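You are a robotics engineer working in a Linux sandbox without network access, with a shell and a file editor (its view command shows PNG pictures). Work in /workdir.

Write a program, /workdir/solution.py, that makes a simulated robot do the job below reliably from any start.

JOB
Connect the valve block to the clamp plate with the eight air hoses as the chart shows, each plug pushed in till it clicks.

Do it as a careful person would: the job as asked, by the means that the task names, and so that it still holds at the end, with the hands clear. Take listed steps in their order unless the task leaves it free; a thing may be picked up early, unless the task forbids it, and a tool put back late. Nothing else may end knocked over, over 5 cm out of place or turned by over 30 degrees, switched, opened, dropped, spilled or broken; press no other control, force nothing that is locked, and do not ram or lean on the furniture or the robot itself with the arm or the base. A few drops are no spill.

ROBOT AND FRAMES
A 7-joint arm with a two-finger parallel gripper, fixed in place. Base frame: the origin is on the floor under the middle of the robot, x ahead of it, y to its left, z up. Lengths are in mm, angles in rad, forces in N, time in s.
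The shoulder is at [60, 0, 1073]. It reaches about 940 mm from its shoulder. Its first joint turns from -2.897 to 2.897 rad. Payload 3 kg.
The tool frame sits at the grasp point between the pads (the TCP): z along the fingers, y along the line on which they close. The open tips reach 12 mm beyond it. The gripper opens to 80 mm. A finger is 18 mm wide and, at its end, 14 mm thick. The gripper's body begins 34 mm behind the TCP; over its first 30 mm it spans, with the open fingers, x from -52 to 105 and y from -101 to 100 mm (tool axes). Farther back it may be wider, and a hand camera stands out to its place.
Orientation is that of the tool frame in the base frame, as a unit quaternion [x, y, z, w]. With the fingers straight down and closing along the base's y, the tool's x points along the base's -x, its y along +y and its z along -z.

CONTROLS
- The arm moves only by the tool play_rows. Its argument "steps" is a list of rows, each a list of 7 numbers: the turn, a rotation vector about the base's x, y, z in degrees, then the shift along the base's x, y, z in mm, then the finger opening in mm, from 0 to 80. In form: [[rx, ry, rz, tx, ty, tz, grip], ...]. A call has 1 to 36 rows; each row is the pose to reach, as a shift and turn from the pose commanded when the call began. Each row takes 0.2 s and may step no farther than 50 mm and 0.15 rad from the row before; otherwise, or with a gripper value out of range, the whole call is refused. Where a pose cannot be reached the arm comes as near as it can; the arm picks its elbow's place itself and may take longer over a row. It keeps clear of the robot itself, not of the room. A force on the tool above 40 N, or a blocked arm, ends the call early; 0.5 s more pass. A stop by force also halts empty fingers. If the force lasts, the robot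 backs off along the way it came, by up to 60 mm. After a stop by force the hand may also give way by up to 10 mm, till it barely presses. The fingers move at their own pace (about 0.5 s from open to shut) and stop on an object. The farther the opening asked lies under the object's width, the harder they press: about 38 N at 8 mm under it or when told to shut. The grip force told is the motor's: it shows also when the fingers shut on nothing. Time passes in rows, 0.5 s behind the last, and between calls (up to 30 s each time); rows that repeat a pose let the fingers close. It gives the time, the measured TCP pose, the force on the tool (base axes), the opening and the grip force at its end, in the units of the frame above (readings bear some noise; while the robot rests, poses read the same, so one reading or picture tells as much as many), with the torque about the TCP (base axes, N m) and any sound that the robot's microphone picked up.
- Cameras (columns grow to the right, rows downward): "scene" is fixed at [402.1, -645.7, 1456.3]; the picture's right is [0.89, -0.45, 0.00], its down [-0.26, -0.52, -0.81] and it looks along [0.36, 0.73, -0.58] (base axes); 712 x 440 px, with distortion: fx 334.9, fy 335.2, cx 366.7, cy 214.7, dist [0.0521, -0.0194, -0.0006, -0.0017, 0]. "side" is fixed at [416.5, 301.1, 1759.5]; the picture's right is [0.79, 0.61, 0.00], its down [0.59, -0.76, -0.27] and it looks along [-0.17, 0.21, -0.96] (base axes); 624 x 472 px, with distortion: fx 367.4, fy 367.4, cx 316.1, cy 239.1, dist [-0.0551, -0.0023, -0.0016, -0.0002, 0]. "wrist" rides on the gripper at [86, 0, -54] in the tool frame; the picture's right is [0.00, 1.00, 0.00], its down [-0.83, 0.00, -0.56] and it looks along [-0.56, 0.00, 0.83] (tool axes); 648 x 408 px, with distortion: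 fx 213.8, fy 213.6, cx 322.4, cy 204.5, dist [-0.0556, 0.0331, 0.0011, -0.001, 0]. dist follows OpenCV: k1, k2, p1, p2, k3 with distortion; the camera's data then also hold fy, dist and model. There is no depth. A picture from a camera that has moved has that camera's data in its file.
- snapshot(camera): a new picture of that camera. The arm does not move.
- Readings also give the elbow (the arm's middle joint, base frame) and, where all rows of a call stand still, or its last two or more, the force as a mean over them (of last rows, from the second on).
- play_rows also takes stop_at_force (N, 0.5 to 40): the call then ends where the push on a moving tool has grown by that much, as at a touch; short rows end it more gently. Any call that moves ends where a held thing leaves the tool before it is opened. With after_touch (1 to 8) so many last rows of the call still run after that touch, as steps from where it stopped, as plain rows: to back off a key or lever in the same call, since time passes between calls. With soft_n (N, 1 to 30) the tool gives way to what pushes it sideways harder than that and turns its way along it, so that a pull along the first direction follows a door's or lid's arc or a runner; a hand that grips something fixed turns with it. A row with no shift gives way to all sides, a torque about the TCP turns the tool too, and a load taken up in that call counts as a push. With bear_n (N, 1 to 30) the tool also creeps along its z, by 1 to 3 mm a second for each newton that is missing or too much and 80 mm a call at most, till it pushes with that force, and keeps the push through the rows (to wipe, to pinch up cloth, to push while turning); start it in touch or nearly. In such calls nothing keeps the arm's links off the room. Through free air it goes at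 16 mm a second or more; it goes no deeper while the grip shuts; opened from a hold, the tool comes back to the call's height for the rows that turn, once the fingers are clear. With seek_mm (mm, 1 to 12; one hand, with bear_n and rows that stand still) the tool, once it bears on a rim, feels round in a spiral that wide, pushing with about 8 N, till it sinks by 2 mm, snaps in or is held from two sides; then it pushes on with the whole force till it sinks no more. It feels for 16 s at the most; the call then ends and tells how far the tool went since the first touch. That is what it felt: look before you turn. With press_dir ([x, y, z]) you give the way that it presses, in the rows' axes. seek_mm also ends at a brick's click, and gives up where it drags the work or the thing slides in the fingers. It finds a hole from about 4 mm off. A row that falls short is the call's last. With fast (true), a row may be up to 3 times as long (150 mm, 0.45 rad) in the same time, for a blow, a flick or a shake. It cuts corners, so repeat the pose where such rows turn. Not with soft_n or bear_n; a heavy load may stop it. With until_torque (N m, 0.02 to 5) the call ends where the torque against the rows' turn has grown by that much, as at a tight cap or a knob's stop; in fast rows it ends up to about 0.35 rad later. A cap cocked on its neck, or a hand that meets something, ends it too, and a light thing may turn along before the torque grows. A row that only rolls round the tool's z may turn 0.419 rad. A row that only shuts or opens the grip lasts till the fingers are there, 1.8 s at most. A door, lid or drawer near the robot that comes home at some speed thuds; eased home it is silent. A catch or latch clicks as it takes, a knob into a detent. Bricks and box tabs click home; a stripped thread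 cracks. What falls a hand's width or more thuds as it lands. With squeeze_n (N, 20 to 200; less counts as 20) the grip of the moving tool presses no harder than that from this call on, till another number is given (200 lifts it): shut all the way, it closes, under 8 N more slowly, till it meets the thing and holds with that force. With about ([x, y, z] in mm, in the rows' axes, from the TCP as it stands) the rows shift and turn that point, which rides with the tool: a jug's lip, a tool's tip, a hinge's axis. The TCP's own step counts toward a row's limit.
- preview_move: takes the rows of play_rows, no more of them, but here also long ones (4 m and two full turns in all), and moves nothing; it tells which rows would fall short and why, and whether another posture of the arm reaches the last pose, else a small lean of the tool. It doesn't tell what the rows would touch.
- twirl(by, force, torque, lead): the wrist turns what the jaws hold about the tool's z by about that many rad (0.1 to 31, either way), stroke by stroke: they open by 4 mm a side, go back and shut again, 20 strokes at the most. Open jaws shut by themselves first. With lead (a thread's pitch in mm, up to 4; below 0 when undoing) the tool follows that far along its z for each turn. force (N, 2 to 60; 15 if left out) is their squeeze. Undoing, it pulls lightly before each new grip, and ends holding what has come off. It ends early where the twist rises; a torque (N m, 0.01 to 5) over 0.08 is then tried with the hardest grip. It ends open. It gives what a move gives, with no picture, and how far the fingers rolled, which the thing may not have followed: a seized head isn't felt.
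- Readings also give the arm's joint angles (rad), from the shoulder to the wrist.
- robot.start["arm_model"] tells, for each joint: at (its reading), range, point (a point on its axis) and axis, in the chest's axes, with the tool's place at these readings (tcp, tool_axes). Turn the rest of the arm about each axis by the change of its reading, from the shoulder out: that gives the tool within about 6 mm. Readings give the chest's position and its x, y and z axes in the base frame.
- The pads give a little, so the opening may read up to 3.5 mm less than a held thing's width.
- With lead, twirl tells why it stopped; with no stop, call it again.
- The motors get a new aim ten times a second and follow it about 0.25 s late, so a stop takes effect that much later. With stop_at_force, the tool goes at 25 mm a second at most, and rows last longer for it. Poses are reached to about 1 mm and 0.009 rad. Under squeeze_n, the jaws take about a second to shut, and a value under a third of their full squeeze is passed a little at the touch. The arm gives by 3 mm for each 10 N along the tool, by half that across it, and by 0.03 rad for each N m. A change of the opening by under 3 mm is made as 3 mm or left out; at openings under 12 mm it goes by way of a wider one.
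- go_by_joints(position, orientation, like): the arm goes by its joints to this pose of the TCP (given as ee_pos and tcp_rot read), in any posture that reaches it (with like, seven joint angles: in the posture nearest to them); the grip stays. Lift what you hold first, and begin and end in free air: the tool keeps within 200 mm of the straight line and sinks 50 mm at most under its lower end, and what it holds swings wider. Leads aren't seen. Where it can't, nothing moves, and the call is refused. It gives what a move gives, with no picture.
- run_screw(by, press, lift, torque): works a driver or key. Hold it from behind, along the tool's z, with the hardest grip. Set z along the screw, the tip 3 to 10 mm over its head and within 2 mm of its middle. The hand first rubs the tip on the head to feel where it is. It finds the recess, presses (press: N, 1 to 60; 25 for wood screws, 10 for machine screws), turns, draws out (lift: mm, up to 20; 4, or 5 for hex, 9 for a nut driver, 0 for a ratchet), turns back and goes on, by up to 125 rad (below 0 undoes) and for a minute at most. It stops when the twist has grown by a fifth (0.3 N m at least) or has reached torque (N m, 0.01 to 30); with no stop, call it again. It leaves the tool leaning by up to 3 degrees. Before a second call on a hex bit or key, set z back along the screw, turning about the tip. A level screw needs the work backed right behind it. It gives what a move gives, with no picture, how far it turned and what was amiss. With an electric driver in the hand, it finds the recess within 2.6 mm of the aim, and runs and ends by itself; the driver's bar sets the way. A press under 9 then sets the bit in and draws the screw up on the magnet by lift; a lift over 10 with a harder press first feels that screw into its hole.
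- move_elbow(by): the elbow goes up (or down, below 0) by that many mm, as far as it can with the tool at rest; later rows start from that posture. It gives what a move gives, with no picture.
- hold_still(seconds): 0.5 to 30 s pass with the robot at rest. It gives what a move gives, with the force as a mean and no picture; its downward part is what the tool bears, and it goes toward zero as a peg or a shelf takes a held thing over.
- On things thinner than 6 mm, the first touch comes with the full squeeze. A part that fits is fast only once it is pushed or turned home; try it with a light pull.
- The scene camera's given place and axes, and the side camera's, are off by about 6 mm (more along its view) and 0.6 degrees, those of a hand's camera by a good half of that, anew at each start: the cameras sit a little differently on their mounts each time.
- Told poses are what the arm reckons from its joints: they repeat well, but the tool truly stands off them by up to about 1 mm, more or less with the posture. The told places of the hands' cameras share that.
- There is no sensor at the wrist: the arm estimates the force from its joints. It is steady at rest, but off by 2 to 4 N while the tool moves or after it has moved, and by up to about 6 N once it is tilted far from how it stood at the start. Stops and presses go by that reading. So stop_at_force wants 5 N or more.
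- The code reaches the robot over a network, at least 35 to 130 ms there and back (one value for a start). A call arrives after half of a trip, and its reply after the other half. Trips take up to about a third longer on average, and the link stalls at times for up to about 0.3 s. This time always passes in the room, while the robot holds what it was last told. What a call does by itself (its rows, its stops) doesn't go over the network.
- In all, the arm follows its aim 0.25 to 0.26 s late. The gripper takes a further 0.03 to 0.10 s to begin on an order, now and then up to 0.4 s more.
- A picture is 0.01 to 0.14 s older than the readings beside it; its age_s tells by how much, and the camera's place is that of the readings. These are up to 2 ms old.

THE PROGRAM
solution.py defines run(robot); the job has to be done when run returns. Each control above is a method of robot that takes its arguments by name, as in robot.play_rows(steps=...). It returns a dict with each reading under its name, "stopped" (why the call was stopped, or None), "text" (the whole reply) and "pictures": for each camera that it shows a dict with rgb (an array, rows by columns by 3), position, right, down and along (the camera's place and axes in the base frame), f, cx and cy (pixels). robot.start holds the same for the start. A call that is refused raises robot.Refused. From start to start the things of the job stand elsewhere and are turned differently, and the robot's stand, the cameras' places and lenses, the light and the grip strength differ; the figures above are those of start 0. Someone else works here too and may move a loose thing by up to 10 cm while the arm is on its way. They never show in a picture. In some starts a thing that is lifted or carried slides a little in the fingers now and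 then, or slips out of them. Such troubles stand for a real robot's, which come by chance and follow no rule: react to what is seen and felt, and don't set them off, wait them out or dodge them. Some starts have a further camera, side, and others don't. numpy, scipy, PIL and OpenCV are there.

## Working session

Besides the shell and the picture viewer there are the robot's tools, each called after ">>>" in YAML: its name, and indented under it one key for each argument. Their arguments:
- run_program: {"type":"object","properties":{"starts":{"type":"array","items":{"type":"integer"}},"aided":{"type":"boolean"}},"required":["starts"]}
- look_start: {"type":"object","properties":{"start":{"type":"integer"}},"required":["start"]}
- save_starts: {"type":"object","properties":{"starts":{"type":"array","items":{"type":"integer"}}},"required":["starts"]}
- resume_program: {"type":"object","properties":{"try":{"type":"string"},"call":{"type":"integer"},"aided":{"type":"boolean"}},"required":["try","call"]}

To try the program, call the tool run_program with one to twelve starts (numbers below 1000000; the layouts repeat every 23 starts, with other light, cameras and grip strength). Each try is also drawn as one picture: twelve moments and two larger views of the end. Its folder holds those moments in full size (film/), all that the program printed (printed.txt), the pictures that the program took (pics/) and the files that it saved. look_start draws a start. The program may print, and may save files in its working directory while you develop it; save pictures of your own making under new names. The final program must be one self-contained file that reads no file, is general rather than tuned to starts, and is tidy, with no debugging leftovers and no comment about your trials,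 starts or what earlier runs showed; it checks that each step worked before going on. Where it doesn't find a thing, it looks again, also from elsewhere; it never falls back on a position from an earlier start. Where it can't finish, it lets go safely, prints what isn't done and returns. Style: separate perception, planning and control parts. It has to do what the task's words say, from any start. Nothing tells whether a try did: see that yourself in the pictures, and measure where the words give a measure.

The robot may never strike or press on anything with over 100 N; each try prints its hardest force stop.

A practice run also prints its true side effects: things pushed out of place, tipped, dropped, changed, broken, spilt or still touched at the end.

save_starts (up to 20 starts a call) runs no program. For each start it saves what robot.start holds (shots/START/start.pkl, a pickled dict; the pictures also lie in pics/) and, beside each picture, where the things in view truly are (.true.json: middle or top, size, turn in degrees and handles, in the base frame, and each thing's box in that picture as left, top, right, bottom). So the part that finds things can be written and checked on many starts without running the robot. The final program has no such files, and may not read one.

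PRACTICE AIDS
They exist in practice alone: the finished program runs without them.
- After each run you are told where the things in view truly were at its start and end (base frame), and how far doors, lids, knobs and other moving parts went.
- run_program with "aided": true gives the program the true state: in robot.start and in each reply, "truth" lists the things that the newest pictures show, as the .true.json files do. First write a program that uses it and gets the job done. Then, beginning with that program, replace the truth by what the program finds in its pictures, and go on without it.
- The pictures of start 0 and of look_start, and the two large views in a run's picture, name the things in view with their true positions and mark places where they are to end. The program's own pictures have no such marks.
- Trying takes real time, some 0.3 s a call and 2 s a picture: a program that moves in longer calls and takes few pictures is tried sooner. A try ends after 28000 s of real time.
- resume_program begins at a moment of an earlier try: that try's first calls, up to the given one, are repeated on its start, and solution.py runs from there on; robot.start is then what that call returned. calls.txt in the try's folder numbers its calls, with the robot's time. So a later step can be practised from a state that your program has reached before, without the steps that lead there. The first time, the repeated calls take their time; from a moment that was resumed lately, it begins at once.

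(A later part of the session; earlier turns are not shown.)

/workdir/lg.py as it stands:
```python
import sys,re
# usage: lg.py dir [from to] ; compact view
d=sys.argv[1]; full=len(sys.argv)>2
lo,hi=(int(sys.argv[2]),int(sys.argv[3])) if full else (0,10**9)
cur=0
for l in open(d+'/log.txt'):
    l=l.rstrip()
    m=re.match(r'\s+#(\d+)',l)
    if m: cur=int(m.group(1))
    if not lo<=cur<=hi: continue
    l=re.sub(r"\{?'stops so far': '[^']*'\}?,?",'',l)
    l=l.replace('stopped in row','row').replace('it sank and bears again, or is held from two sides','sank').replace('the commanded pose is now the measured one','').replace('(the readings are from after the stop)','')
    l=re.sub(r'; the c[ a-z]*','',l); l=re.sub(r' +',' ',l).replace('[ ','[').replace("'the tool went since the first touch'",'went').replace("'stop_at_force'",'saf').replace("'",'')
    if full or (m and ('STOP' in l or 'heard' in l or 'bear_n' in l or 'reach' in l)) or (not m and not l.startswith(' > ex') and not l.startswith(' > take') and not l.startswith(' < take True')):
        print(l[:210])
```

```bash
cd /workdir && cat src/55_plan.py src/60_arm.py src/70_setup.py
```

```text
# ======================================================================================
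# Planning: grasps and the order of the work
# ======================================================================================

WORK_AREA = (-60.0, 690.0, -285.0, -50.0)      # where a plug may be laid: x from, x to, y from, y to
NARROWEST_GAP = 11.5       # a finger rolls a neighbour aside to get into a gap this narrow
EASY_GAP = 16.0
SHALLOWEST_HOLD = 9.7      # a sleeve's axis may lie this far beyond the TCP
SETTLED_SPAN = 425.0       # the loose end of a hose comes to lie this far from its port
OVER_HOSES = 9.5           # finger tips at this height pass over hoses but still push a sleeve


@dataclass
class Grasp:
    """Where the open fingers go down, and the station on the plug or hose that they take.

    With a sidestep, they first stop over the hoses and push the plug to these offsets to its left.
    """
    target: np.ndarray
    pose: Pose
    opening: float
    station: float
    width: float
    cost: float
    sidestep: tuple = ()


@dataclass
class Pickup:
    """A plug to be lifted, how far to draw it out from under something first, and a clear place for it."""
    plug: Plug
    draw_back: float = 0.0
    rest: Plug = None
    may_snag: bool = False


def in_work_area(points, margin=0.0):
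    x, y = np.moveaxis(np.asarray(points)[..., :2], -1, 0)
    return ((x > WORK_AREA[0] - margin) & (x < WORK_AREA[1] + margin)
            & (y > WORK_AREA[2] - margin) & (y < WORK_AREA[3] + margin))


def runs_off(hose):
    """Whether a hose goes out of sight over a block or the table's edge."""
    return hose.stray and not in_work_area(hose.course[-1], 40.0)


def grasp_at(bench, place, yaw, radius, gaps, pitch, station):
    """The best grasp of a round thing at a given pitch, or None."""
    if min(gaps) < NARROWEST_GAP:
        return None
    play = np.clip((np.asarray(gaps) - FINGER_THICKNESS) / 2 - 0.3, -0.3, 12.0 - radius)
    opening = max(2 * radius + play.sum(), 12.0)
    grasps = []
    for roll in (0.0, 3.0, -3.0, 6.0, -6.0, 9.0, -9.0):
        pose = Pose(place, yaw, pitch, roll)
        upward = -pose.rotation.apply([0, 0, 1])
        depth = max((tip_drop(pose, opening) + 0.8 - place[2]) / upward[2], TIP_REACH - radius + 1.0)
        pose = pose.shifted(upward * depth + heading(yaw + 90) * (play[0] - play[1]) / 2)
        if depth < (SHALLOWEST_HOLD if radius > 5 else 10.5) and bench.allows(pose, opening):
            cost = abs(roll) + max(17.0 - min(gaps), 0.0) + 0.5 * bench.cramp(pose)
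            grasps.append(Grasp(place, pose, opening, station, 2 * radius, cost))
            if not bench.cramp(pose):
                break
    return min(grasps, key=lambda grasp: grasp.cost, default=None)


def sidestep_grasps(bench, around, pitch, station):
    """Grasps that first push the sleeve away from a hose beside it, or plough that hose aside."""
    plug, gaps = around.plug, around.gaps(station)
    wide = np.minimum(around.gaps(station, over_hoses=True), EASY_GAP)
    grasp = grasp_at(bench, plug.at(station), plug.yaw, SLEEVE_RADIUS, wide, pitch, station)
    if grasp is None or min(gaps) >= 13.0 or around.is_crossed(station - 10.0, station + 10.0):
        return []
    grasps = []
    for side, (ahead, behind) in ((1, gaps), (-1, gaps[::-1])):
        end = EASY_GAP + 2.0 - behind if behind < 13.0 else 0.0
        farthest = end if ahead - end >= EASY_GAP - 2.0 else end + EASY_GAP + 4.0
        poses = [grasp.pose.shifted(heading(plug.yaw + 90) * side * offset) for offset in (farthest, end)]
        if farthest and bench.allows(poses[0].shifted([0, 0, 8.0]), grasp.opening) and bench.allows(poses[1], grasp.opening):
            grasps.append(replace(grasp, cost=grasp.cost + 5.0 + 0.2 * farthest, sidestep=(side * farthest, side * end)))
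    return grasps


def plan_grasp(bench, around, port):
    """A grasp of the sleeve with which the plug can go straight into the port, or None."""
    plug = around.plug
    pitch = bench.lean_at(port)[0] + plug.pitch
    grasps = []
    for station, more in itertools.product((0.0, -4.0, 4.0, -7.0), (0.0, 6.0)):
        grasps.append(grasp_at(bench, plug.at(station), plug.yaw, SLEEVE_RADIUS, around.gaps(station), pitch + more, station))
        grasps += sidestep_grasps(bench, around, pitch + more, station)
    return min(filter(None, grasps), default=None,
               key=lambda grasp: grasp.cost + 0.4 * abs(grasp.station) + 0.5 * (grasp.pose.pitch - pitch))


def pinch_at(bench, around, station, over_hoses=False):
    """A grasp of the plug or its hose, good enough to move it, or None."""
    (place, yaw, radius), gaps = around.at(station), around.gaps(station, over_hoses)
    if station < TAIL_END:         # the height of a hose isn't well known, so reach far under it
        place = np.r_[place[:2], max(place[2] - 12.0, HOSE_RADIUS)]
    if over_hoses:
        gaps = np.minimum(gaps, EASY_GAP)
    for flip, pitch in ((0, 0.0), (0, 8.0), (180, 0.0), (180, -8.0)):
        grasp = grasp_at(bench, place, yaw + flip, radius, gaps[::-1] if flip else gaps, pitch, station)
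        if grasp:
            return replace(grasp, cost=grasp.cost + 0.02 * flip + 10.0 * over_hoses)
    return None


def plan_pinches(bench, around):
    """Up to three different grasps on the plug or the hose near it, the best first. One may be
    a shallow grasp of the sleeve, with the finger tips resting on the hoses beside it."""
    stretches = [(0.0, 8.0, 16.0, -8.0)] + [start - np.arange(0.0, 36.0, 6.0) for start in (-26.0, -62.0, -98.0, -134.0)]
    groups = [[pinch_at(bench, around, station) for station in stations] for stations in stretches]
    if not any(groups[0]):
        groups[0] = [pinch_at(bench, around, station, over_hoses=True) for station in stretches[0]
                     if not around.is_crossed(station - 10.0, station + 10.0)]

    def cost(grasp):
        return grasp.cost + 0.1 * abs(grasp.station)

    return sorted((min(filter(None, group), key=cost) for group in groups if any(group)), key=cost)[:3]


def easy_course(seated, side, rise):
    """The curve in which a hose from a port lies by itself, off to the left (-1) or right (1)."""
    lengths = np.arange(0.0, HOSE_LENGTH, 2.0)
    yaws = seated.yaw + 180.0 + side * (90.0 + rise) * (1 - np.exp(-lengths / 80.0))
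    return lengths, seated.at(TAIL_END) + 2.0 * np.cumsum([heading(yaw) for yaw in yaws], axis=0), yaws


def plan_hauls(bench, around):
    """Ways to swing a hose from a port into the open, where its other plug can't be got at.

    Each is a pinch far along the hose and the pose to which it is taken.
    """
    inside = in_work_area(around.points, 10.0) & (around.stations < -150.0)
    pinches = filter(None, (pinch_at(bench, around, station) for station in around.stations[inside][::3]))
    best = []
    for pinch in sorted(pinches, key=lambda grasp: grasp.cost + 0.1 * grasp.station):
        if all(abs(pinch.station - other.station) > 40.0 for other in best):
            best.append(pinch)
    side = 1 if around.points[-1, 0] > around.plug.place[0] else -1
    if not in_work_area(easy_course(around.plug, side, 0.0)[1][-1], 30.0):
        side = -side
    rises = (-8.0, 6.0) if around.points[-1, 1] > -170.0 else (8.0, -2.0)
    hauls = []
    for rise, pinch in itertools.product(rises, best[:2]):
        lengths, points, yaws = easy_course(around.plug, side, rise)
        there = np.abs(lengths + pinch.station - TAIL_END).argmin()
        swing = wrapped(yaws[there] + 180.0 - around.at(pinch.station)[1])
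        pose = Pose(points[there], pinch.pose.yaw + swing, pinch.pose.pitch)
        if bench.reaches(pose.at_height(15.0)):
            hauls.append((pinch, pose))
    return hauls


def plan_rest(bench, view, plug, hose, port):
    """A clear place near the plug from which it can be taken to its port."""
    own = cKDTree(np.vstack([hose.course[:, :2], plug.at(np.arange(TAIL_END, PIN_END, 3.0))[:, :2]]))
    grid = level_grid(np.arange(-120.0, 760.0, 2.0), np.arange(-330.0, 0.0, 2.0), 5.0)
    others = grid[clutter([view], grid)][:, :2]
    others = others[own.query(others)[0] > 8.0]
    others = others[np.linalg.norm(others - plug.at(4.0)[:2], axis=1) > 14.0]
    pitch = bench.lean_at(port)[0]
    rests = []
    for along, across in itertools.product(np.arange(-100.0, 101.0, 20.0), np.arange(-120.0, 121.0, 8.0)):
        place = np.r_[(plug.place + heading(plug.yaw) * along + heading(plug.yaw + 90) * across)[:2], SLEEVE_RADIUS]
        if not in_work_area(place) or bench.cramp(Pose(place, 0.0)):
            continue
        root = bench.seated_plug(hose.port).at(-55.0) if hose.port else hose.course_from(plug)[-1]
        if hose.port and np.linalg.norm(place - root) > max(430.0, np.linalg.norm(plug.place - root) - 5.0):
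            continue
        yaw = plug.yaw + 0.6 * wrapped(yaw_of(place - hose.course_from(plug)[30]) - plug.yaw)
        local = np.abs((others - place[:2]) @ np.array([heading(yaw), heading(yaw + 90)])[:, :2].T - [6.0, 0.0])
        crowd = np.clip(33.0 - local[:, 1], 0, 8) * np.clip(30.0 - local[:, 0], 0, 8) / 64.0
        rests.append((0.5 * min(crowd.sum(), 60.0) + 0.05 * crowd.sum() + 0.1 * np.hypot(along, across),
                      Plug(plug.colour, place, yaw)))
    for _, rest in sorted(rests, key=lambda rest: rest[0]):
        if np.linalg.norm(rest.place - plug.place) > 12.0 and all(
                grasp_at(bench, rest.place + [0, nearer, 0], rest.yaw, SLEEVE_RADIUS, (30, 30), pitch, 0.0)
                for nearer in (0.0, 6.0)):
            return rest
    return None


def plan_rake(bench, around):
    """Start and end of a stroke of the shut fingers that draws a plug away from the blocks."""
    strokes = []
    for station in np.arange(4.0, -190.0, -6.0):
        span = np.abs(around.stations - station) <= 14.0
        place = around.at(station)[0]
        behind = (around.points[span, 1] + around.radii[span]).max()
        for pitch in (12.0, 18.0):
            start = Pose([place[0], behind + 12.0, 0.0], 90.0, pitch)
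            start = start.at_height(tip_drop(start, 0.0) + 1.0)
            while start.place[1] > behind and not bench.allows(start, 0.0):
                start = start.shifted([0, -1.0, 0])
            if bench.allows(start, 0.0):
                squeeze = max(behind + 8.0 - start.place[1], 0.0)
                strokes.append((0.08 * abs(station) + 2.0 * squeeze, start, behind))
                break
    if not strokes:
        return None
    _, start, behind = min(strokes, key=lambda stroke: stroke[0])
    return start, start.shifted([0, behind + 8.0 - start.place[1] - max(around.plug.place[1] + 66.0, 25.0), 0])


def plan_nudge(bench, around):
    """Start and end of a stroke that parts a plug from another one close beside it, or None.

    The shut fingers lean so that their leading edge dips into the groove between the two.
    """
    plug, gaps = around.plug, around.gaps(0.0, over_hoses=True)
    if min(gaps) >= NARROWEST_GAP:
        return None
    left, side = heading(plug.yaw + 90), 1 if gaps[0] < gaps[1] else -1
    groove = plug.at(2.0) + left * side * (SLEEVE_RADIUS + max(min(gaps), 0.0) / 2) + [0, 0, 2.0]
    for way, lean in itertools.product((-side, side) if max(gaps) > 25.0 else (side, -side), (21.0, 15.0)):
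        start = Pose(groove + left * way, plug.yaw, 0.0, -way * lean)
        start = start.shifted(-start.rotation.apply([0, way * FINGER_THICKNESS, TIP_REACH]))
        end = start.shifted(left * way * 22.0)
        if bench.allows(start, 0.0) and bench.allows(end, 0.0) and in_work_area(end.place, 5.0):
            return start, end
    return None


def links_of(chart):
    """The pairs of ports to join, in the best order: wide, shallow loops go in first, so that
    the loops don't come to lie on the hoses that are still to be picked up."""
    links = [((0, 2 * valve + k), (1, 2 * clamp + k)) for valve, clamp in enumerate(chart) for k in (0, 1)]
    return sorted(links, key=lambda link: link[0][1] - link[1][1])


def upset(bench, hose, plug, port):
    """Rates what it does to the other end of a loose hose when this plug goes to a port."""
    far = hose.course_from(plug)[-1]
    spare = SETTLED_SPAN - np.linalg.norm((bench.seated_plug(port).at(-50.0) - far)[:2])
    if runs_off(hose):
        return 0.1 * spare
    pushed_to = far + unit(far - hose.course_from(plug)[-8]) * (max(spare, 0.0) + 20.0)
    return 0.06 * spare + 25.0 * (not in_work_area(pushed_to)) if spare > 0 else -0.02 * spare


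def choose_task(bench, links, hoses, trouble):
    """The hose, the plug and the port to work on next; trouble(hose, plug, port) rates a choice.

    A hose that is half connected comes first, then the one that lies nearest to the blocks.
    """
    tasks, seated = [], bench.seated
    nearest = max((hose.course[:, 1].mean() for hose in hoses if not hose.port), default=0.0)
    for hose in hoses:
        if hose.port:
            port = next(link[1 - link.index(hose.port)] for link in links if hose.port in link)
            tasks.append((trouble(hose, hose.plugs[0], port) + 120.0 * hose.doubt - 100.0, hose, hose.plugs[0], port))
            continue
        rank, link = next((rank, link) for rank, link in enumerate(links)
                          if port_colour(link[0][1]) == hose.colour and not seated & set(link))
        waiting = sum(not set(earlier) <= seated for earlier in links[:rank])
        for plug in hose.plugs:
            port = link[int(plug.place[0] > hose.course[:, 0].mean())]
            if runs_off(hose):
                port = min(link, key=partial(upset, bench, hose, plug))
            cost = (0.5 * (nearest - hose.course[:, 1].mean()) + 6.0 * waiting + upset(bench, hose, plug, port)
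                    + 40.0 * hose.doubt - 60.0 * runs_off(hose) + trouble(hose, plug, port))
            tasks.append((cost, hose, plug, port))
    return min(tasks, key=lambda task: task[0])[1:] if tasks else None


# ======================================================================================
# Control: the arm
# ======================================================================================

GIVE = 0.27                # mm by which the arm gives for each newton


class Arm:
    """Moves the tool through poses given in a frame, and takes wrist pictures."""

    def __init__(self, robot):
        self.robot = robot
        self.reply = robot.start
        self.aim = self.measured        # the commanded place and rotation, in the base frame
        self.frame = Frame()
        self.mount = np.zeros(6)
        self.opening = 80.0
        self.sounds = []
        self.shoulder_in_base = np.array(robot.start["chest position"]) + [60.0, 0.0, 0.0]

    @property
    def shoulder(self):
        return self.frame.from_base(self.shoulder_in_base)

    @property
    def measured(self):
        return np.array(self.reply["ee_pos"], float), Rotation.from_quat(self.reply["tcp_rot"])

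    @property
    def pose(self):
        return self.as_pose(*self.measured)

    @property
    def commanded(self):
        return self.as_pose(*self.aim)

    @property
    def force(self):
        return self.frame.rotation.inv().apply(self.reply["force"])

    def as_pose(self, place, rotation):
        yaw, roll, pitch = (self.frame.rotation.inv() * rotation * turn("y", 180.0)).as_euler("ZXY", degrees=True)
        return self.unwound(Pose(self.frame.from_base(place), yaw, -pitch, roll))

    def unwound(self, pose):
        """The same pose, its yaw counted the way that the last joint can turn."""
        middle = yaw_of(pose.place - self.shoulder) + 45.0
        return replace(pose, yaw=middle + wrapped(pose.yaw - middle))

    def rows_through(self, poses, speed):
        """Poses one row apart, from the present one through the given ones."""
        rows, last = [], self.commanded
        for pose in map(self.unwound, poses):
            swing = np.linalg.norm([pose.yaw - last.yaw, pose.pitch - last.pitch, pose.roll - last.roll])
            count = int(np.ceil(max(np.linalg.norm(pose.place - last.place) / (0.2 * speed), swing / 7.0, 0.1)))
            rows += [last.between(pose, (k + 1) / count) for k in range(count)]
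            last = pose
        return rows

    def play(self, rows, **options):
        """Plays poses as one call; tells whether it ran to its end."""
        aims = [(self.frame.to_base(row.place), self.frame.rotation * row.rotation) for row in rows]
        steps = [[*(rotation * self.aim[1].inv()).as_rotvec(degrees=True).tolist(),
                  *(place - self.aim[0]).tolist(), float(self.opening)] for place, rotation in aims]
        self.reply = self.robot.play_rows(steps=steps, **options)
        self.sounds.append(str(self.reply.get("heard") or ""))
        self.aim = self.measured if self.reply["stopped"] or "bear_n" in options else aims[-1]
        return not self.reply["stopped"]

    def move(self, *poses, speed=220.0, opening=None, **options):
        """Goes through the poses; tells whether it got there without being stopped."""
        if opening is not None:
            self.opening = opening
        rows = self.rows_through(poses, speed)
        rows += rows[-1:] * (not options)
        for part in np.array_split(np.arange(len(rows)), (len(rows) + 23) // 24):
            if not self.play([rows[k] for k in part], **options):
                return False
        miss, force = np.linalg.norm(self.measured[0] - self.aim[0]), np.linalg.norm(self.force)
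        arrived = miss < 6.0 + GIVE * force
        if not arrived or (miss > 2.5 and force < 6.0):
            self.aim = self.measured
        return arrived

    def straighten(self):
        """Brings the elbow back over the line from the shoulder to the tool, if it has wandered off."""
        if abs(self.reply["joint angles"][2]) < 0.45:
            return
        place, rotation = self.aim
        azimuth = yaw_of(place - self.shoulder_in_base)
        twist = wrapped(azimuth - self.frame.yaw - self.commanded.yaw)
        self.reply = self.robot.go_by_joints(position=place.tolist(), orientation=rotation.as_quat().tolist(),
                                             like=[np.radians(azimuth), -0.2, 0.0, 2.2, 0.0, 1.2, np.radians(twist)])
        self.aim = self.measured

    def stay(self, **options):
        return self.play([self.commanded] * 2, **options)

    def feel_for_hole(self, direction, radius):
        self.stay(bear_n=9.0, seek_mm=radius, press_dir=self.frame.rotation.apply(direction).tolist())

    def shift_for(self, force, unloaded):
        """How to shift the aim so that the tool comes nearer to exerting a force, and nothing else."""
        return np.clip((force + self.force - unloaded) * GIVE, -3.0, 3.0)

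    def grip(self, opening):
        """Opens or shuts the fingers in place; gives the width that they end at."""
        self.opening = opening
        self.stay()
        return self.reply["opening"]

    def look(self, *poses, **options):
        if poses:
            self.move(*poses, **options)
        return View(self.robot.snapshot(camera="wrist")["pictures"]["wrist"], self.frame, self.mount)


# ======================================================================================
# The job: finding the bench
# ======================================================================================

class GiveUp(Exception):
    """The job can't be carried on."""


def bench_frame(valves):
    return Frame(valves.first - [0.0, 0.0, PORT_HEIGHT], valves.yaw)


def sight_blocks(arm):
    """Looks round till both blocks are in one picture; gives them in the base frame."""
    ahead = yaw_of(arm.pose.place - arm.shoulder)
    for radius, height in ((400.0, 80.0), (480.0, 150.0)):
        for swing in (0.0, 35.0, -35.0, 70.0, -70.0):
            way = [Pose(arm.shoulder + heading(yaw) * radius + [0, 0, height], yaw, -10.0)
                   for yaw in np.linspace(yaw_of(arm.pose.place - arm.shoulder), ahead + swing, 5)[1:]]
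            rows = find_port_rows(arm.look(*way))
            if not rows:
                continue
            middle = np.mean([row.port(3.5) for row in rows], axis=0)
            for along in (0.0, 150.0, -150.0):
                place = middle + heading(rows[0].yaw) * along - rows[0].inward * 90.0 + [0, 0, 170.0]
                blocks = find_blocks(arm.look(Pose(place, rows[0].yaw + 90.0)))
                if blocks:
                    return blocks
            arm.move(way[-1])
    raise GiveUp("the valve block and the clamp plate weren't found")


def measure_blocks(arm, blocks):
    """Measures the blocks and the camera's mount, and sets the arm's frame to the bench."""
    views = []
    for lift in (0.0, 25.0, 50.0):
        arm.frame = bench_frame(blocks[0])
        for place, yaw, pitch in (((280, -140, 240), 90, -15), ((400, -80, 140), 125, 15), ((440, -70, 120), 90, 12),
                                  ((120, -60, 120), 90, 5), ((160, -80, 140), 55, 10), ((280, -72, 160), 90, 0)):
            views.append(arm.look(Pose(place, yaw, pitch).shifted([0, -lift, lift])))
        fitted, mount, sightings = calibrate(views, blocks)
        if sightings >= 12:
            arm.frame, arm.mount = bench_frame(fitted[0]), mount
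            return [Block(arm.frame.from_base(block.first), wrapped(block.yaw - arm.frame.yaw)) for block in fitted]
    raise GiveUp("the ports couldn't be measured")


def look_at_chart(arm):
    for place, pitch in (((280, -50, 280), 55), ((280, -20, 260), 60), ((220, -60, 300), 50), ((340, -60, 300), 50)):
        chart = read_chart(arm.look(Pose(place, 90.0, pitch)))
        if chart:
            return chart
    raise GiveUp("the chart couldn't be read")
```

```bash
cd /workdir && cat src/80_job.py; cat exp_log.py e2.py; cat ed.py
```

```text
# ======================================================================================
# Control: handling plugs
# ======================================================================================

TRAVEL_HEIGHT = 95.0
CARRY_HEIGHT = 72.0
SHALLOWEST_PINCH = 11.8    # like SHALLOWEST_HOLD, for a plug that is only to be moved
RIM_GAP = 10.0             # a plug is this far from home when its pin meets the port's rim
SAG = 0.7                  # the tool tips forward by this angle as it pushes
# The pushes that bring a plug home: force, and the yaw and pitch by which it is swivelled meanwhile.
PUSHES = [(10, 0, 0), (17, 0, 0), (22, 0, 0), (25, 0, 0), (25, 0, 2.8), (25, 0, -2.8), (25, 2.5, 0), (25, -2.5, 0),
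          (27, 0, 5.3), (27, 0, 0), (27, 0, -5.3), (31, 0, 0)]


@dataclass
class Hold:
    """How a plug sits in the fingers: its place in the tool frame, and the tool's pitch against it."""
    colour: str
    place: np.ndarray
    pitch: float

    def plug(self, pose):
        axis = pose.rotation.apply(turn("y", self.pitch).apply([-1.0, 0.0, 0.0]))
        return Plug(self.colour, pose.place + pose.rotation.apply(self.place), yaw_of(axis),
                    float(np.degrees(np.arcsin(axis[2]))))

    def pose(self, plug, roll=0.0):
        pose = Pose(plug.place, plug.yaw, self.pitch + plug.pitch, roll)
        return pose.shifted(-pose.rotation.apply(self.place))


def hold_of(plug, pose):
    place = pose.rotation.inv().apply(plug.place - pose.place) * [1, 0, 1]
    axis = pose.rotation.inv().apply(plug.axis)
    return Hold(plug.colour, place, float(np.degrees(np.arctan2(axis[2], -axis[0]))))


class Hand:
    """Picks up, moves and plugs in. Each skill begins and ends with the hand in free air."""

    def __init__(self, arm, bench):
        self.arm, self.bench = arm, bench

    def rise(self):
        pose = self.arm.pose
        if pose.place[2] < TRAVEL_HEIGHT - 5.0:
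            upright = replace(pose, roll=0.0, pitch=min(pose.pitch, 12.0)).at_height(TRAVEL_HEIGHT)
            away = pose.shifted(pose.rotation.apply([0, 0, -28.0 if pose.place[2] < 60.0 else -5.0]))
            self.arm.move(away, upright.shifted(np.r_[(away.place - pose.place)[:2] * 2, 0]), speed=130.0)

    def travel(self, pose, opening=None):
        """Goes to a pose by way of a height that clears everything on the bench."""
        self.rise()
        if pose.place[2] < TRAVEL_HEIGHT:
            return self.arm.move(pose.at_height(TRAVEL_HEIGHT), pose, opening=opening)
        return self.arm.move(pose, opening=opening)

    def examine(self, guess, overview):
        """Looks at a plug from above and from behind; gives it and the view from above, or None."""
        self.travel(self.bench.view_from_above(guess), opening=50.0)
        above = self.arm.look()
        plug = find_again(guess, overview, above)
        if plug is None:
            return None
        plug = measure_plug(plug, above, self.arm.look(self.bench.second_view(plug, self.arm.pose)))
        return (plug, above) if plug.match > 0.55 else None

    def sidestep(self, pose, offsets):
        """Pushes the plug between the open fingers from side to side; gives the pose over it after that."""
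        over = pose.at_height(tip_drop(pose, self.arm.opening) + OVER_HOSES)
        if self.arm.move(over, speed=20.0, stop_at_force=8.0):
            self.arm.move(*(over.shifted(heading(pose.yaw + 90) * offset) for offset in offsets),
                          speed=25.0, stop_at_force=12.0)
            return pose.shifted(np.r_[(self.arm.pose.place - over.place)[:2], 0.0])
        return pose

    def lower(self, pose, short_by):
        """Lowers the fingers, if need be with a second shove past what they graze."""
        for _ in range(3):
            before = self.arm.pose.place[2]
            self.arm.move(pose, speed=20.0, stop_at_force=10.0)
            if self.arm.pose.place[2] < pose.place[2] + 1.5 or self.arm.pose.place[2] > before - 0.5:
                break
        return self.arm.pose.place[2] < pose.place[2] + short_by

    def take(self, grasp, plug):
        """Lowers the open fingers and shuts them; tells whether they hold what they should."""
        pose, upward = grasp.pose, -grasp.pose.rotation.apply([0, 0, 1])
        if not self.arm.move(pose.shifted(upward * 55.0), pose.shifted(upward * 26.0), speed=130.0, opening=grasp.opening):
            self.rise()
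            return False
        if grasp.station < TAIL_END:
            offset = hose_offset(self.arm.look(), plug.colour, grasp.target, pose.yaw)
            pose, short_by = pose.shifted(heading(pose.yaw + 90) * offset), 5.5
            self.arm.move(pose.shifted(upward * 22.0))
        else:
            pose = self.sidestep(pose, grasp.sidestep) if grasp.sidestep else pose
            short_by = max(SHALLOWEST_PINCH - (pose.place - plug.place) @ upward, 1.5)
        if self.lower(pose, short_by):
            if grasp.width - 3.5 < self.arm.grip(0.0) < grasp.width + 2.0:
                return True
            self.arm.grip(grasp.opening)
        self.rise()
        return False

    def let_go(self):
        self.arm.grip(self.arm.reply["opening"] + 7.0)
        self.rise()

    def lift(self, pickup):
        """The poses that lift the held end of a hose, easing it toward the hose."""
        pose, back = self.arm.pose, -heading(pickup.plug.yaw)
        drawn = pose.shifted(back * pickup.draw_back + [0, 0, 1.5 * bool(pickup.draw_back)])
        if not self.bench.allows(drawn, self.arm.reply["opening"]):
            drawn = pose
        return [drawn, drawn.shifted([0, 0, 15.0]), drawn.shifted(back * 12.0).at_height(CARRY_HEIGHT - 12.0)]

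    def lay_down(self, pose):
        self.arm.move(pose.shifted([0, 0, 22.0]), speed=100.0)
        self.arm.move(pose.shifted([0, 0, 1.0]), speed=20.0, stop_at_force=6.0)
        self.let_go()

    def drop_gently(self):
        """Sets down whatever is held near where the hand is."""
        pose = replace(self.arm.pose, roll=0.0)
        if self.arm.reply["opening"] > 3.0 and self.bench.allows(pose.at_height(22.0), 22.0):
            self.arm.move(pose.at_height(min(pose.place[2], 22.0)), speed=25.0, stop_at_force=6.0)
        self.let_go()

    def carry(self, pickup, pose):
        """Lays what is held down at a pose; tells whether it got there."""
        opening = self.arm.reply["opening"] + 7.0
        pose = pose.at_height(tip_drop(pose, opening) + 1.0)
        while self.bench.headroom(pose) < 2.5 or not self.bench.fingers_clear(pose, opening):
            pose = pose.shifted([0, -3.0, 0.0])
        arrived = self.arm.move(*self.lift(pickup), pose.at_height(60.0), speed=25.0, stop_at_force=15.0)
        if arrived:
            self.lay_down(pose)
        else:
            self.drop_gently()
        return arrived

    def put_aside(self, grasp, pickup):
        """Brings a plug that is held, or whose hose is held, to its resting place."""
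        swing = wrapped(pickup.rest.yaw - pickup.plug.yaw)
        place = pickup.rest.place + turn("z", swing).apply(grasp.pose.place - pickup.plug.place)
        return self.carry(pickup, replace(grasp.pose, place=place, yaw=grasp.pose.yaw + swing))

    def shift(self, grasp, pickup):
        return self.take(grasp, pickup.plug) and self.put_aside(grasp, pickup)

    def haul(self, grasp, seated, pose):
        """Swings a hose from a port round; whether that has freed its end remains to be seen."""
        self.travel(grasp.pose.at_height(TRAVEL_HEIGHT), opening=grasp.opening)
        if self.take(grasp, seated):
            self.carry(Pickup(seated), pose)

    def stroke(self, start, end):
        """Draws whatever lies between the two poses along with the shut fingers."""
        self.arm.move(start.shifted([0, -4.0, 70.0]), start.shifted([0, 0, 40.0]), speed=130.0, opening=0.0)
        self.arm.move(start, speed=25.0, stop_at_force=8.0)
        height = self.arm.pose.place[2] - start.place[2]
        if height < 9.0:
            self.arm.move(end.shifted([0, 0, height + 0.3]), speed=25.0, stop_at_force=15.0)
        self.rise()

    def check_hold(self, hold):
        """Looks at the plug in the fingers; gives the hold as it is seen, or None if it is lost."""
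        view, pose = self.arm.look(), self.arm.pose
        seen = fit_plug(hold.plug(pose), [view], (4.0, 2.0, 0.7, 2.0, 6.0), rounds=4)
        if seen.match < 0.45 or self.arm.reply["opening"] < 10.0:
            return None
        return hold_of(seen, pose) if hold.pitch < 11.0 else hold      # else it is seen too nearly end-on

    def plug_in(self, grasp, pickup, port):
        """Takes a plug to a port and pushes it home; tells whether it clicked."""
        plug = pickup.plug
        if not self.take(grasp, plug):
            return False
        hold = hold_of(plug.shifted(np.r_[(self.arm.pose.place - grasp.pose.place)[:2], 0.0])
                       if grasp.sidestep else plug, self.arm.pose)
        if hold.place[2] > SHALLOWEST_HOLD and pickup.rest:
            self.put_aside(grasp, pickup)
            return False
        ahead = self.bench.seated_plug(port, short_by=40.0)
        over = hold.pose(ahead).at_height(CARRY_HEIGHT)
        lifted = self.lift(pickup)
        halfway = self.arm.unwound(lifted[-1]).between(self.arm.unwound(over), 0.5).at_height(CARRY_HEIGHT)
        care = dict(speed=25.0, stop_at_force=15.0) if pickup.may_snag else dict(speed=110.0)
        if not self.arm.move(*lifted, halfway, over, **care):
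            self.drop_gently()
            return False
        for second_try in (False, True):
            seen = self.check_hold(hold)
            if seen is None:
                break
            if second_try or np.linalg.norm(seen.place - hold.place) > 4.0 or abs(seen.pitch - hold.pitch) > 7.0:
                hold = seen
            if self.insert(hold, port, 7.0 if second_try else 4.0):
                self.let_go()
                return True
            self.arm.move(self.arm.pose.shifted([0, -16.0, 0]), over, speed=40.0)
        pose = hold.pose(replace(ahead, place=np.r_[ahead.place[0], -95.0, SLEEVE_RADIUS]))
        self.lay_down(pose.at_height(max(pose.place[2], tip_drop(pose, 22.0))))
        return False

    def insert(self, hold, port, radius):
        """Finds the port with the pin, then pushes ever harder while giving way to all sides."""
        arm, home, roll = self.arm, self.bench.seated_plug(port), self.bench.lean_at(port)[1]
        heard = len(arm.sounds)

        def short_of_home(gap, height=0.4):
            return hold.pose(home.shifted(-gap * home.axis + [0, 0, height]), roll)

        def gap():
            return (home.place - hold.plug(arm.pose).place) @ home.axis

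        def clicked():
            return any("snap" in sound for sound in arm.sounds[heard:])

        arm.move(short_of_home(22.0, 18.0), speed=80.0)
        if not arm.move(short_of_home(19.0), short_of_home(15.0), speed=25.0, stop_at_force=12.0):
            return False
        unloaded = arm.force
        arm.move(short_of_home(5.0), speed=10.0, stop_at_force=7.0)
        if gap() > RIM_GAP - 3.0:
            arm.move(short_of_home(gap() + 2.0), speed=25.0)
            arm.feel_for_hole(home.axis, radius)
        for force, yaw, pitch in PUSHES:
            if clicked() or not -4.0 < gap() < RIM_GAP - 1.0:
                break
            plug = hold.plug(arm.commanded).shifted(arm.shift_for(home.axis * force, unloaded))
            if not arm.move(hold.pose(plug.swivelled(home.yaw + yaw, SAG + pitch), roll), speed=8.0):
                break
        arm.move(arm.pose, speed=40.0)
        return clicked()


# ======================================================================================
# The job: hose by hose
# ======================================================================================

OVERVIEW = camera_pose((280.0, -182.0, 320.0), 90.0, -15.0)
CLOSER_VIEWS = [camera_pose((x, -180.0, 260.0), 90.0, -14.0) for x in (70.0, 490.0)]
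TABLE_GRID = level_grid(np.arange(-170.0, 760.0), np.arange(-345.0, -2.0), SLEEVE_RADIUS)
MOST_ROUNDS = 110
MOST_ROUNDS_IN_VAIN = 30


class Job:
    """Keeps track of the ports and the hoses, and works till all are connected."""

    def __init__(self, arm, bench, chart):
        self.arm, self.bench, self.hand = arm, bench, Hand(arm, bench)
        self.links = links_of(chart)
        self.seated = bench.seated
        self.hoses = []
        self.setbacks = []         # the places of plugs with which something didn't work
        self.phantoms = []         # what looked like plugs from afar, but not from near, since the last click
        self.in_vain = []          # port and plug of the hose in each round since the last click

    def open_links(self):
        return [link for link in self.links if not set(link) <= self.seated]

    def inspect(self, ports):
        """Looks closely at ports, and strikes off those whose plug isn't home any more."""
        for (block, half), group in itertools.groupby(sorted(ports), key=lambda port: (port[0], port[1] // 4)):
            self.hand.travel(self.bench.view_of_port((block, 4 * half + 1.5)), opening=80.0)
            view = self.arm.look()
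            self.seated -= {port for port in group if not looks_seated(self.bench.seated_plug(port), view)}

    def loose_plugs(self, view):
        seated = [view.project(self.bench.seated_plug(port).place) for port in self.seated]
        return [plug for plug in find_plugs(view, TABLE_GRID)
                if plug.match > 0.5 and all(np.linalg.norm(view.project(plug.place) - pixel) > 9 for pixel in seated)
                and not (plug.weakness and any(plug.is_near(phantom, 12.0) for phantom in self.phantoms))]

    def sort_into_hoses(self, view, plugs):
        hoses = []
        for colour in (BLUE, YELLOW):
            links = [link for link in self.open_links() if port_colour(link[0][1]) == colour]
            anchors = {port: self.bench.seated_plug(port) for link in links for port in link if port in self.seated}
            candidates = sorted((plug for plug in plugs if plug.colour == colour), key=lambda plug: -plug.match)
            hoses += pair_plugs(view, candidates[:2 * len(links) + 2], anchors, len(links), self.hoses)
        return hoses

    def survey(self):
        """Looks over the table and finds the hoses; where a plug is missing, it looks again from elsewhere."""
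        self.hand.travel(OVERVIEW, opening=80.0)
        self.arm.straighten()
        view = self.arm.look()
        self.inspect([port for port in self.seated if not looks_seated(self.bench.seated_plug(port), view)])
        plugs = self.loose_plugs(view)
        hoses = self.sort_into_hoses(view, plugs)
        if len(hoses) < len(self.open_links()) or any(hose.stray for hose in hoses):
            for pose in CLOSER_VIEWS:
                self.hand.travel(pose)
                for new in self.loose_plugs(self.arm.look()):
                    same = [old for old in plugs if old.is_near(new, 14.0)]
                    if all(old.weakness > new.weakness + 0.02 for old in same):
                        plugs = [old for old in plugs if not any(old is other for other in same)] + [new]
            hoses = self.sort_into_hoses(view, plugs)
        self.hoses = hoses
        return view

    def surroundings(self, plug, guess, course, views):
        others = [other for hose in self.hoses for other in hose.plugs if other is not guess]
        return Surroundings(plug, course, views, others)

    def rounds_spent(self, hose, plug):
        """How many rounds this end of a hose has taken since the last click."""
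        return sum(port == hose.port and (port is not None or np.linalg.norm(place - plug.place) < 15.0)
                   for port, place in self.in_vain)

    def trouble(self, view, hose, plug, port):
        """How much more than a plain pick-up this choice is likely to take."""
        grasp = plan_grasp(self.bench, self.surroundings(plug, plug, hose.course_from(plug), [view]), port)
        return (0.5 * grasp.cost if grasp else 12.0) + 12.0 * self.rounds_spent(hose, plug) ** 2

    def step(self):
        """Does the next thing: plugs in one end of a hose, or lays it where it can be taken."""
        view = self.survey()
        task = choose_task(self.bench, self.links, self.hoses, lambda *choice: self.trouble(view, *choice))
        if task is None:
            self.in_vain += [(None, np.zeros(3))] * 10
            return
        hose, plug, port = task
        ways = self.ways(view, hose, plug, port)
        turn_of = sum(np.linalg.norm((place - plug.place)[:2]) < 15.0 for place in self.setbacks)
        if not (ways and ways[turn_of % len(ways)]()):
            self.setbacks.append(plug.place)
        if port in self.seated:
            self.in_vain.clear()
            self.phantoms.clear()
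        else:
            self.in_vain += [(hose.port, plug.place)] * (1 if ways else 2)

    def hauls(self, view, hose):
        """The ways to draw in the far end of a hose, if it is in a port."""
        if not hose.port:
            return []
        seated = self.bench.seated_plug(hose.port)
        around = self.surroundings(seated, None, Trace(seated, view).open_ended()[1], [view])
        return [partial(self.hand.haul, pinch, seated, pose) for pinch, pose in plan_hauls(self.bench, around)]

    def ways(self, view, hose, guess, port):
        """The ways to get on with a plug, in the order in which to try them."""
        if hose.stray and hose.port:
            return self.hauls(view, hose)
        seen = self.hand.examine(guess, view)
        if seen is None:
            self.phantoms.append(guess)
            return self.hauls(view, hose) if self.rounds_spent(hose, guess) > 2 else []
        plug, above = seen
        near = Trace(plug, above, steps=14).course(14, 0)
        around = self.surroundings(plug, guess, np.vstack([near, hose.course_from(guess)[15:]]), [above, view])
        draw_back = 16.0 if plug.at(PIN_END)[1] > -3.0 else 30.0 * around.is_crossed(-8.0, PIN_END)
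        pickup = Pickup(plug, draw_back, plan_rest(self.bench, view, guess, hose, port), runs_off(hose))
        shifts = [partial(self.hand.shift, pinch, pickup) for pinch in plan_pinches(self.bench, around) if pickup.rest]
        if hose.port and hose.doubt > 0.03 and shifts and not self.rounds_spent(hose, guess):
            return shifts          # once it lies elsewhere, it shows better whose plug this is
        grasp, nudge = plan_grasp(self.bench, around, port), plan_nudge(self.bench, around)
        rake = plan_rake(self.bench, around) if plug.place[1] > -60.0 else None
        return ([partial(self.connect, grasp, pickup, hose, port)] * 2 * bool(grasp)
                + [partial(self.hand.stroke, *stroke) for stroke in [rake] if stroke] + shifts[:1]
                + [partial(self.hand.stroke, *stroke) for stroke in [nudge] if stroke] + shifts[1:]
                + self.hauls(view, hose)[:1])

    def connect(self, grasp, pickup, hose, port):
        if not self.hand.plug_in(grasp, pickup, port):
            return False
        self.seated.add(port)
        hose.port = hose.port or port
        return True

    def work(self, rounds=MOST_ROUNDS):
        for _ in range(rounds):
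            if not self.open_links():
                self.inspect(self.seated)
            if not self.open_links() or len(self.in_vain) >= MOST_ROUNDS_IN_VAIN:
                return
            try:
                self.step()
            except self.arm.robot.Refused:
                self.in_vain += [(None, np.zeros(3))] * 5
                self.hand.drop_gently()


def port_name(port):
    station = port[1] // 2
    return f"{('valve ' + '1234'[station], 'clamp ' + 'ABCD'[station])[port[0]]} {port_colour(port[1])}"


def run(robot):
    arm = Arm(robot)
    try:
        blocks = measure_blocks(arm, sight_blocks(arm))
        job = Job(arm, Bench(blocks, arm.shoulder), look_at_chart(arm))
    except GiveUp as reason:
        print(f"No hose is connected: {reason}.")
        return
    job.work()
    job.hand.travel(OVERVIEW, opening=80.0)
    for valve, clamp in job.open_links():
        print(f"Not connected: {port_name(valve)} to {port_name(clamp)}.")
    if not job.open_links():
        print("All eight hoses are connected.")
import time,pickle,os
np.set_printoptions(suppress=True,precision=1,linewidth=200)
LOG=open('log.txt','w'); T0=time.time(); NC=[0]; NP=[0]; ARM=[None]
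def say(*a): print(*a,file=LOG,flush=True)
def fmt(x):
    if isinstance(x,Plug): return f'<{x.colour[0]} {x.place} y{x.yaw:.0f} p{x.pitch:.1f} m{x.match:.2f}>'
    if isinstance(x,Pose): return f'({x.place} y{x.yaw:.1f} p{x.pitch:.1f} r{x.roll:.1f})'
    if isinstance(x,Grasp): return f'Grasp{fmt(x.pose)} o{x.opening:.1f} s{x.station:.0f} c{x.cost:.1f} {np.round(x.sidestep) if x.sidestep else ""}'
    if isinstance(x,Pickup): return f'{fmt(x.plug)} db{x.draw_back} rest {x.rest.place if x.rest else None}'
    if isinstance(x,Hold): return f'Hold {x.place} p{x.pitch:.1f}'
    if isinstance(x,Hose): return f'Hose[{" ".join(map(fmt,x.plugs))} port {x.port} {"stray"*x.stray} doubt {x.doubt:.2f}]'
    if isinstance(x,(list,tuple)): return '['+', '.join(map(fmt,x))+']'
    if isinstance(x,(View,Surroundings,Bench)): return '_'
    return str(x)
_SKIP=('t','ee_pos','force','torque','opening','grip_force','stopped','text','tcp_rot','joint angles','elbow','chest position','chest axes','truth','pictures',"joints allow a turn about the tool's z of",'mean force')
_play=Arm.play
def play(self,steps,**o):
    ok=_play(self,steps,**o); r=self.reply; NC[0]+=1; ARM[0]=self
    ex={k:str(v)[:70] for k,v in r.items() if k not in _SKIP and not k.startswith('stopped')}
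    say(f"    #{NC[0]} {r['t']:.0f}s n{len(steps)}",fmt(self.pose),'F',self.frame.rotation.inv().apply(r['force']).round(),'o',r['opening'],r['grip_force'],{k:v for k,v in o.items() if k!='press_dir'} or '',('STOP '+r['stopped'][:110]) if r['stopped'] else '',ex or '')
    return ok
Arm.play=play
_st=Arm.straighten
def straighten(self):
    j=self.reply['joint angles']; r=self.reply; _st(self)
    if self.reply is not r: NC[0]+=1; say('NOTE joints',j[0],j[2],'>',self.reply['joint angles'][0],self.reply['joint angles'][2],self.reply['stopped'] or '')
Arm.straighten=straighten
_look=Arm.look
def look(self,*p,**o):
    v=_look(self,*p,**o); NC[0]+=1; NP[0]+=1; say(f'    #{NC[0]} pic {NP[0]}'); return v
Arm.look=look
def _wrap(cls,name,pre=True):
    f=getattr(cls,name)
    def g(self,*a,**k):
        if pre: say(f'  > {name}',fmt(a))
        r=f(self,*a,**k); say(f'  < {name}',fmt(r),'' if pre else fmt(a)); return r
    setattr(cls,name,g)
for n in ('examine','take','shift','put_aside','stroke','haul','plug_in','insert'):
    if hasattr(Hand,n): _wrap(Hand,n)
_wrap(Hand,'check_hold',False)
_survey=Job.survey
def survey(self,*a,**k):
    v=_survey(self,*a,**k); say(f'SURVEY call {NC[0]} pic {NP[0]} wall {time.time()-T0:.0f} seated {sorted(self.seated)}')
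    pickle.dump((self.arm.frame.origin,self.arm.frame.yaw,self.arm.mount),open('cal.pkl','wb'))
    pickle.dump(dict(blocks=[(b.first,b.yaw) for b in self.bench.blocks],seated=self.seated,shoulder=self.bench.shoulder),open(f'state_{NC[0]}.pkl','wb'))
    o=np.clip(v.sample(v.rgb,level_grid(np.arange(-160,740,1.),np.arange(60,-360,-1.),4.))*150,0,255).astype(np.uint8)[...,::-1].copy()
    px=lambda p:(int(round(p[0]+160)),int(round(60-p[1])))
    for h,k in zip(self.hoses,[(0,0,255),(0,170,0),(255,0,255),(0,0,0)]*2):
        if h.port or h.doubt>.05 or len(h.plugs)<2: say('  ',fmt(h))
        cv2.polylines(o,[np.array([px(p) for p in h.course])],False,k,1,cv2.LINE_AA)
        for p in h.plugs: cv2.circle(o,px(p.place),4,k,-1)
    cv2.putText(o,f'{NC[0]} n{len(self.seated)}',(5,25),0,.8,(0,0,255),2); cv2.imwrite(f'map_{NC[0]:04d}.jpg',o)
    return v
Job.survey=survey
_choose=choose_task
def choose_task(*a):
    r=_choose(*a); say('TASK',fmt(r[1:]) if r else None); return r
_sur=Job.surroundings
def surroundings(self,plug,guess,course,views):
    r=_sur(self,plug,guess,course,views)
    if len(views)>1: say('  gaps',r.gaps(0),r.gaps(0,True),'crossed',r.is_crossed(-8,30))
    return r
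Job.surroundings=surroundings

_ls=looks_seated
def looks_seated(seated,view):
    seen=fit_plug(seated,[view],(8.0,1.5,0.01,3.0,0.01)); off=(seated.place-seen.place)@seated.axis
    r=_ls(seated,view); close=view.position[2]<250
    if close or not r: say('NOTE' if not r else 'seat',f'{"close" if close else "far"} x{seated.place[0]:.0f} {off:.1f} m{seen.match:.2f}')
    return r
_ho=hose_offset
def hose_offset(*a):
    r=_ho(*a); say('NOTE off',r); return r
_fh=Arm.feel_for_hole
def feel_for_hole(self,*a): say('NOTE seek'); return _fh(self,*a)
Arm.feel_for_hole=feel_for_hole
_step=Job.step
def step(self):
    try: return _step(self)
    except self.arm.robot.Refused as e: say('NOTE refused',str(e)[:100]); raise
Job.step=step

JOB=[None]
_ji=Job.__init__
def _init(self,*a): _ji(self,*a); JOB[0]=self
Job.__init__=_init
def truth_check(robot):
    job=JOB[0]; T=robot.snapshot(camera='scene').get('truth')
    if not T or not job: return
    ports=[(b,i) for b in (0,1) for i in range(8)]; out=[]
    for t in T:
        if 'air hose' in t['name']: out.append([])
        elif 'hose plug' in t['name'] and out:
            p=job.arm.frame.from_base(t['centre']); k=min(ports,key=lambda k:np.linalg.norm(job.bench.seated_plug(k).at(6.)-p))
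            d=p-job.bench.seated_plug(k).at(6.); out[-1].append(k if np.linalg.norm(d)<3 else tuple(p.round().astype(int).tolist()))
    good=sum(tuple(sorted(h)) in job.links for h in out)
    say(f'TRUTH {good}/8',[h for h in out if tuple(sorted(h)) not in job.links])
_run=run
def run(robot):
    _run(robot); job=JOB[0]
    if job:
        v=job.survey(); say('TRUTH links',*[f"{Trace(job.bench.seated_plug(a),v).toward(job.bench.seated_plug(b))[0]:.0f}" for a,b in job.links],'open',job.open_links())
    truth_check(robot)
_work=Job.work
Job.work=lambda self: _work(self,45)
def sub(f,a,b,n=1):
    s=open('/workdir/src/'+f).read(); assert s.count(a)>=1,(f,a); open('/workdir/src/'+f,'w').write(s.replace(a,b,n))
def cut(f,a,b,new):
    s=open('/workdir/src/'+f).read(); i=s.index(a); j=s.index(b,i) if b else len(s); open('/workdir/src/'+f,'w').write(s[:i]+new+s[j:])
```

```bash
cd /workdir && for d in runs/022_*; do echo $d; grep TRUTH $d/log.txt | cut -c1-330; done; ls runs/022_start74 | head -8; cat sm.py | head -40
```

```text
runs/022_start50
TRUTH links 16 24 23 27 10 19 14 23 open []
TRUTH 4/8 [[(100, -14, 28), (1, 1)], []]
runs/022_start54
TRUTH links 21 32 26 37 14 22 19 27 open []
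TRUTH 5/8 [[]]
runs/022_start55
TRUTH links 23 32 80 33 15 25 21 29 open []
TRUTH 5/8 [[]]
runs/022_start57
TRUTH links 15 25 21 32 10 20 16 25 open []
TRUTH 5/8 [[]]
runs/022_start59
TRUTH links 15 25 21 35 10 17 16 24 open []
TRUTH 5/8 [[]]
runs/022_start60
TRUTH links 20 26 26 33 13 21 18 26 open []
TRUTH 2/8 [[(204, -11, 27), (1, 4)], [(0, 3), (354, -11, 27)], [(136, -11, 28), (1, 6)], []]
runs/022_start61
TRUTH links 26 30 25 35 98 82 24 31 open []
TRUTH 5/8 [[]]
runs/022_start68
TRUTH links 17 25 23 30 12 20 15 24 open []
TRUTH 4/8 [[(204, -15, 28), (1, 4)], []]
runs/022_start72
TRUTH links 14 25 22 36 10 21 15 25 open []
TRUTH 0/8 [[(203, -13, 27), (454, -12, 27)], [(237, -13, 27), (489, -13, 27)], [(68, -14, 27), (319, -12, 27)], [(101, -13, 27), (352, -12, 27)], [(135, -14, 27), (522, -12, 27)], []]
runs/022_start74
TRUTH links 17 27 65 30 128 24 19 26 open []
TRUTH 4/8 [[(2, -11, 27), (1, 2)], []]
cal.pkl
calls.txt
film
film.png
log.txt
map_0020.jpg
map_0041.jpg
map_0051.jpg
import sys,re
# one line per round
for d in sys.argv[1:]:
    print('==',d); cur=None; pend=''; out=[]; ins=False
    try: L=open(d+'/log.txt').read().splitlines()
    except Exception as e: print(e); continue
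    for l in L:
        l=re.sub(r' +',' ',l).replace('[ ','[')
        m=re.match(r'SURVEY call (\d+) pic (\d+) .*seated (.*)',l)
        if m: out.append(f"{m[1]}/p{m[2]} n{m[3].count('(')}"); continue
        if not out: continue
        if l.startswith('TASK'):
            out[-1]+=pend; pend=''
            m=re.match(r'TASK \[<(\w) \[(\S+) (\S+) .*? y(\S+) .*m(\S+)>, \[(\d), (\d)',l); out[-1]+=f' {m[1]}({float(m[2]):.0f},{float(m[3]):.0f},{m[4]}){m[5][1:]}>{m[6]}{m[7]}' if m else ' none'
        elif l.startswith(' < examine'):
            m=re.match(r' < examine \[<\w \[\S+ \S+ (\S+?) ?\] y\S+ p(\S+) ',l); out[-1]+=' UNSEEN' if not m else (f' z{m[1]}p{m[2]}' if float(m[2]) or float(m[1])>7.6 else '')
        elif l.startswith(' gaps'):
            m=re.match(r' gaps \[(\S+) (\S+?) ?\].*crossed (\w)',l); out[-1]+=f' g{float(m[1]):.0f},{float(m[2]):.0f}'+' X'*(m[3]=='T')
        elif l.startswith(' > take'):
            m=re.search(r' s(\S+) c\S+ ?(\[.*?\])?,',l); out[-1]+=f' s{m[1]}{m[2] or ""}'
        elif l.startswith(' < take F'): out[-1]+=' MISS'
        elif l.startswith(' > shift'): out[-1]+=' shift'
        elif l.startswith(' > put_aside'): out[-1]+=' aside'*('shift' not in out[-1])
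        elif l.startswith(' > stroke'): out[-1]+=' rake' if ' r0.0' in l else ' nudge'
        elif l.startswith(' > haul'): out[-1]+=' haul'
        elif l.startswith(' Hose[') and ('stray' in l or ('port (' in l and not l.endswith('0.00]'))): pend+=' '+('stray' if 'stray' in l else 'doubt'+l[-5:-1])
        elif l.startswith(' < check_hold None'): out[-1]+=' NOHOLD'
        elif l.startswith(' > insert'): ins=0
        elif l.startswith(' < insert'): out[-1]+=f' {"OK" if "True" in l else "FAIL"}{ins-4}'
        elif l.startswith('TRUTH'): out.append(l)
        elif l.startswith('NOTE'): out[-1]+=' {'+l[5:]+'}'
        elif l.startswith(' #'):
            if 'pic' not in l[:14]: ins+=1
            if 'left the tool' in l: out[-1]+=' SLIP'
            m=re.search(r'limit at (\d+) N',l)
            if m: out[-1]+=f' STOP{m[1]}'
            m=re.search(r"'heard': '([^']*)",l)
            if m and m[1]!='snap': out[-1]+=' ~'+m[1]
            if 'reach' in l: out[-1]+=' REACH'
    print('\n'.join(out))
```

```bash
cd /workdir && python3 lg.py runs/022_start57 204 222 | cut -c1-230
```

```text
 #204 375s n3 ([128.6 -89.2 13.7] y167.2 p-0.0 r-3.0) F [1. 0. 1.] o 17.1 0.1 {saf: 10.0}
 #205 376s n2 ([128.6 -89.3 13.6] y167.2 p-0.0 r-3.0) F [1. 0. 1.] o 14.1 39.8
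 < take True
 #206 380s n17 ([169.9 -57.9 71.6] y90.2 p-0.1 r-0.1) F [0. -1. 0.] o 14.1 39.9
 #207 pic 48
 < check_hold Hold [0.7 0. 6. ] p-0.4 [Hold [-0. -0. 6.1] p-0.0]
 > insert [Hold [-0. -0. 6.1] p-0.0, [0, 5], 4.0]
 #208 381s n3 ([170.5 -40.2 54. ] y90.2 p-0.1 r-0.1) F [1. -1. 1.] o 14.1 40.0
 #209 383s n5 ([170.3 -33.5 35.9] y90.2 p-0.1 r-0.1) F [1. -1. 0.] o 14.1 40.7 {saf: 12.0}
 #210 385s n6 ([169.8 -28.6 35.5] y90.2 p-0.1 r-0.1) F [2. -1. -0.] o 14.1 40.0 {saf: 7.0} STOP row 6: the force on the tool changed by as much as was asked
 #211 386s n2 ([170.4 -31. 36.8] y89.8 p0.2 r0.2) F [0. -0. 0.] o 14.1 40.0
NOTE seek
 #212 403s n2 ([170.1 -28.1 37.1] y89.7 p-0.5 r1.3) F [1. -10. 2.] o 14.1 39.9 {bear_n: 9.0, seek_mm: 4.0} {went: [0.1, 0.6, 0.4]}
 #213 404s n2 ([170.1 -28.1 37.1] y89.7 p-0.5 r1.3) F [2. -10. 2.] o 14.1 40.5
 < insert False
 #214 406s n8 ([168.7 -55.4 73.6] y90.0 p0.3 r-0.9) F [0. -2. -0.] o 14.1 40.1
 #215 pic 49
 < check_hold Hold [0.8 0. 5.9] p-2.3 [Hold [-0. -0. 6.1] p-0.0]
 > insert [Hold [0.8 0. 5.9] p-2.3, [0, 5], 7.0]
 #216 407s n3 ([169.8 -40.2 53.7] y90.3 p-2.1 r-0.2) F [1. -1. 1.] o 14.1 40.1
 #217 409s n5 ([170.1 -32.2 36. ] y90.3 p-2.1 r-0.2) F [1. -1. 1.] o 14.1 40.7 {saf: 12.0}
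 #218 411s n6 ([169.8 -27.9 35.5] y90.3 p-2.1 r-0.2) F [0. -2. 2.] o 14.1 39.9 {saf: 7.0} STOP row 6: the force on the tool changed by as much as was asked
 #219 412s n2 ([170.6 -30.2 36.8] y89.7 p-2.4 r0.1) F [-0. -1. 2.] o 14.1 40.1
NOTE seek
 #220 429s n2 ([178.4 -26.4 31.6] y89.5 p-2.9 r-0.1) F [8. -8. -0.] o 14.0 40.1 {bear_n: 9.0, seek_mm: 7.0} {went: [6.9, -4.8, -4.7]}
 #221 430s n3 ([178.7 -26.6 31.2] y89.8 p-1.6 r-0.1) F [6. -9. -1.] o 14.0 39.9
 #222 431s n2 ([178.2 -26.5 31.1] y89.7 p-1.7 r-0.2) F [9. -8. -0.] o 14.1 39.7
 < insert False
```

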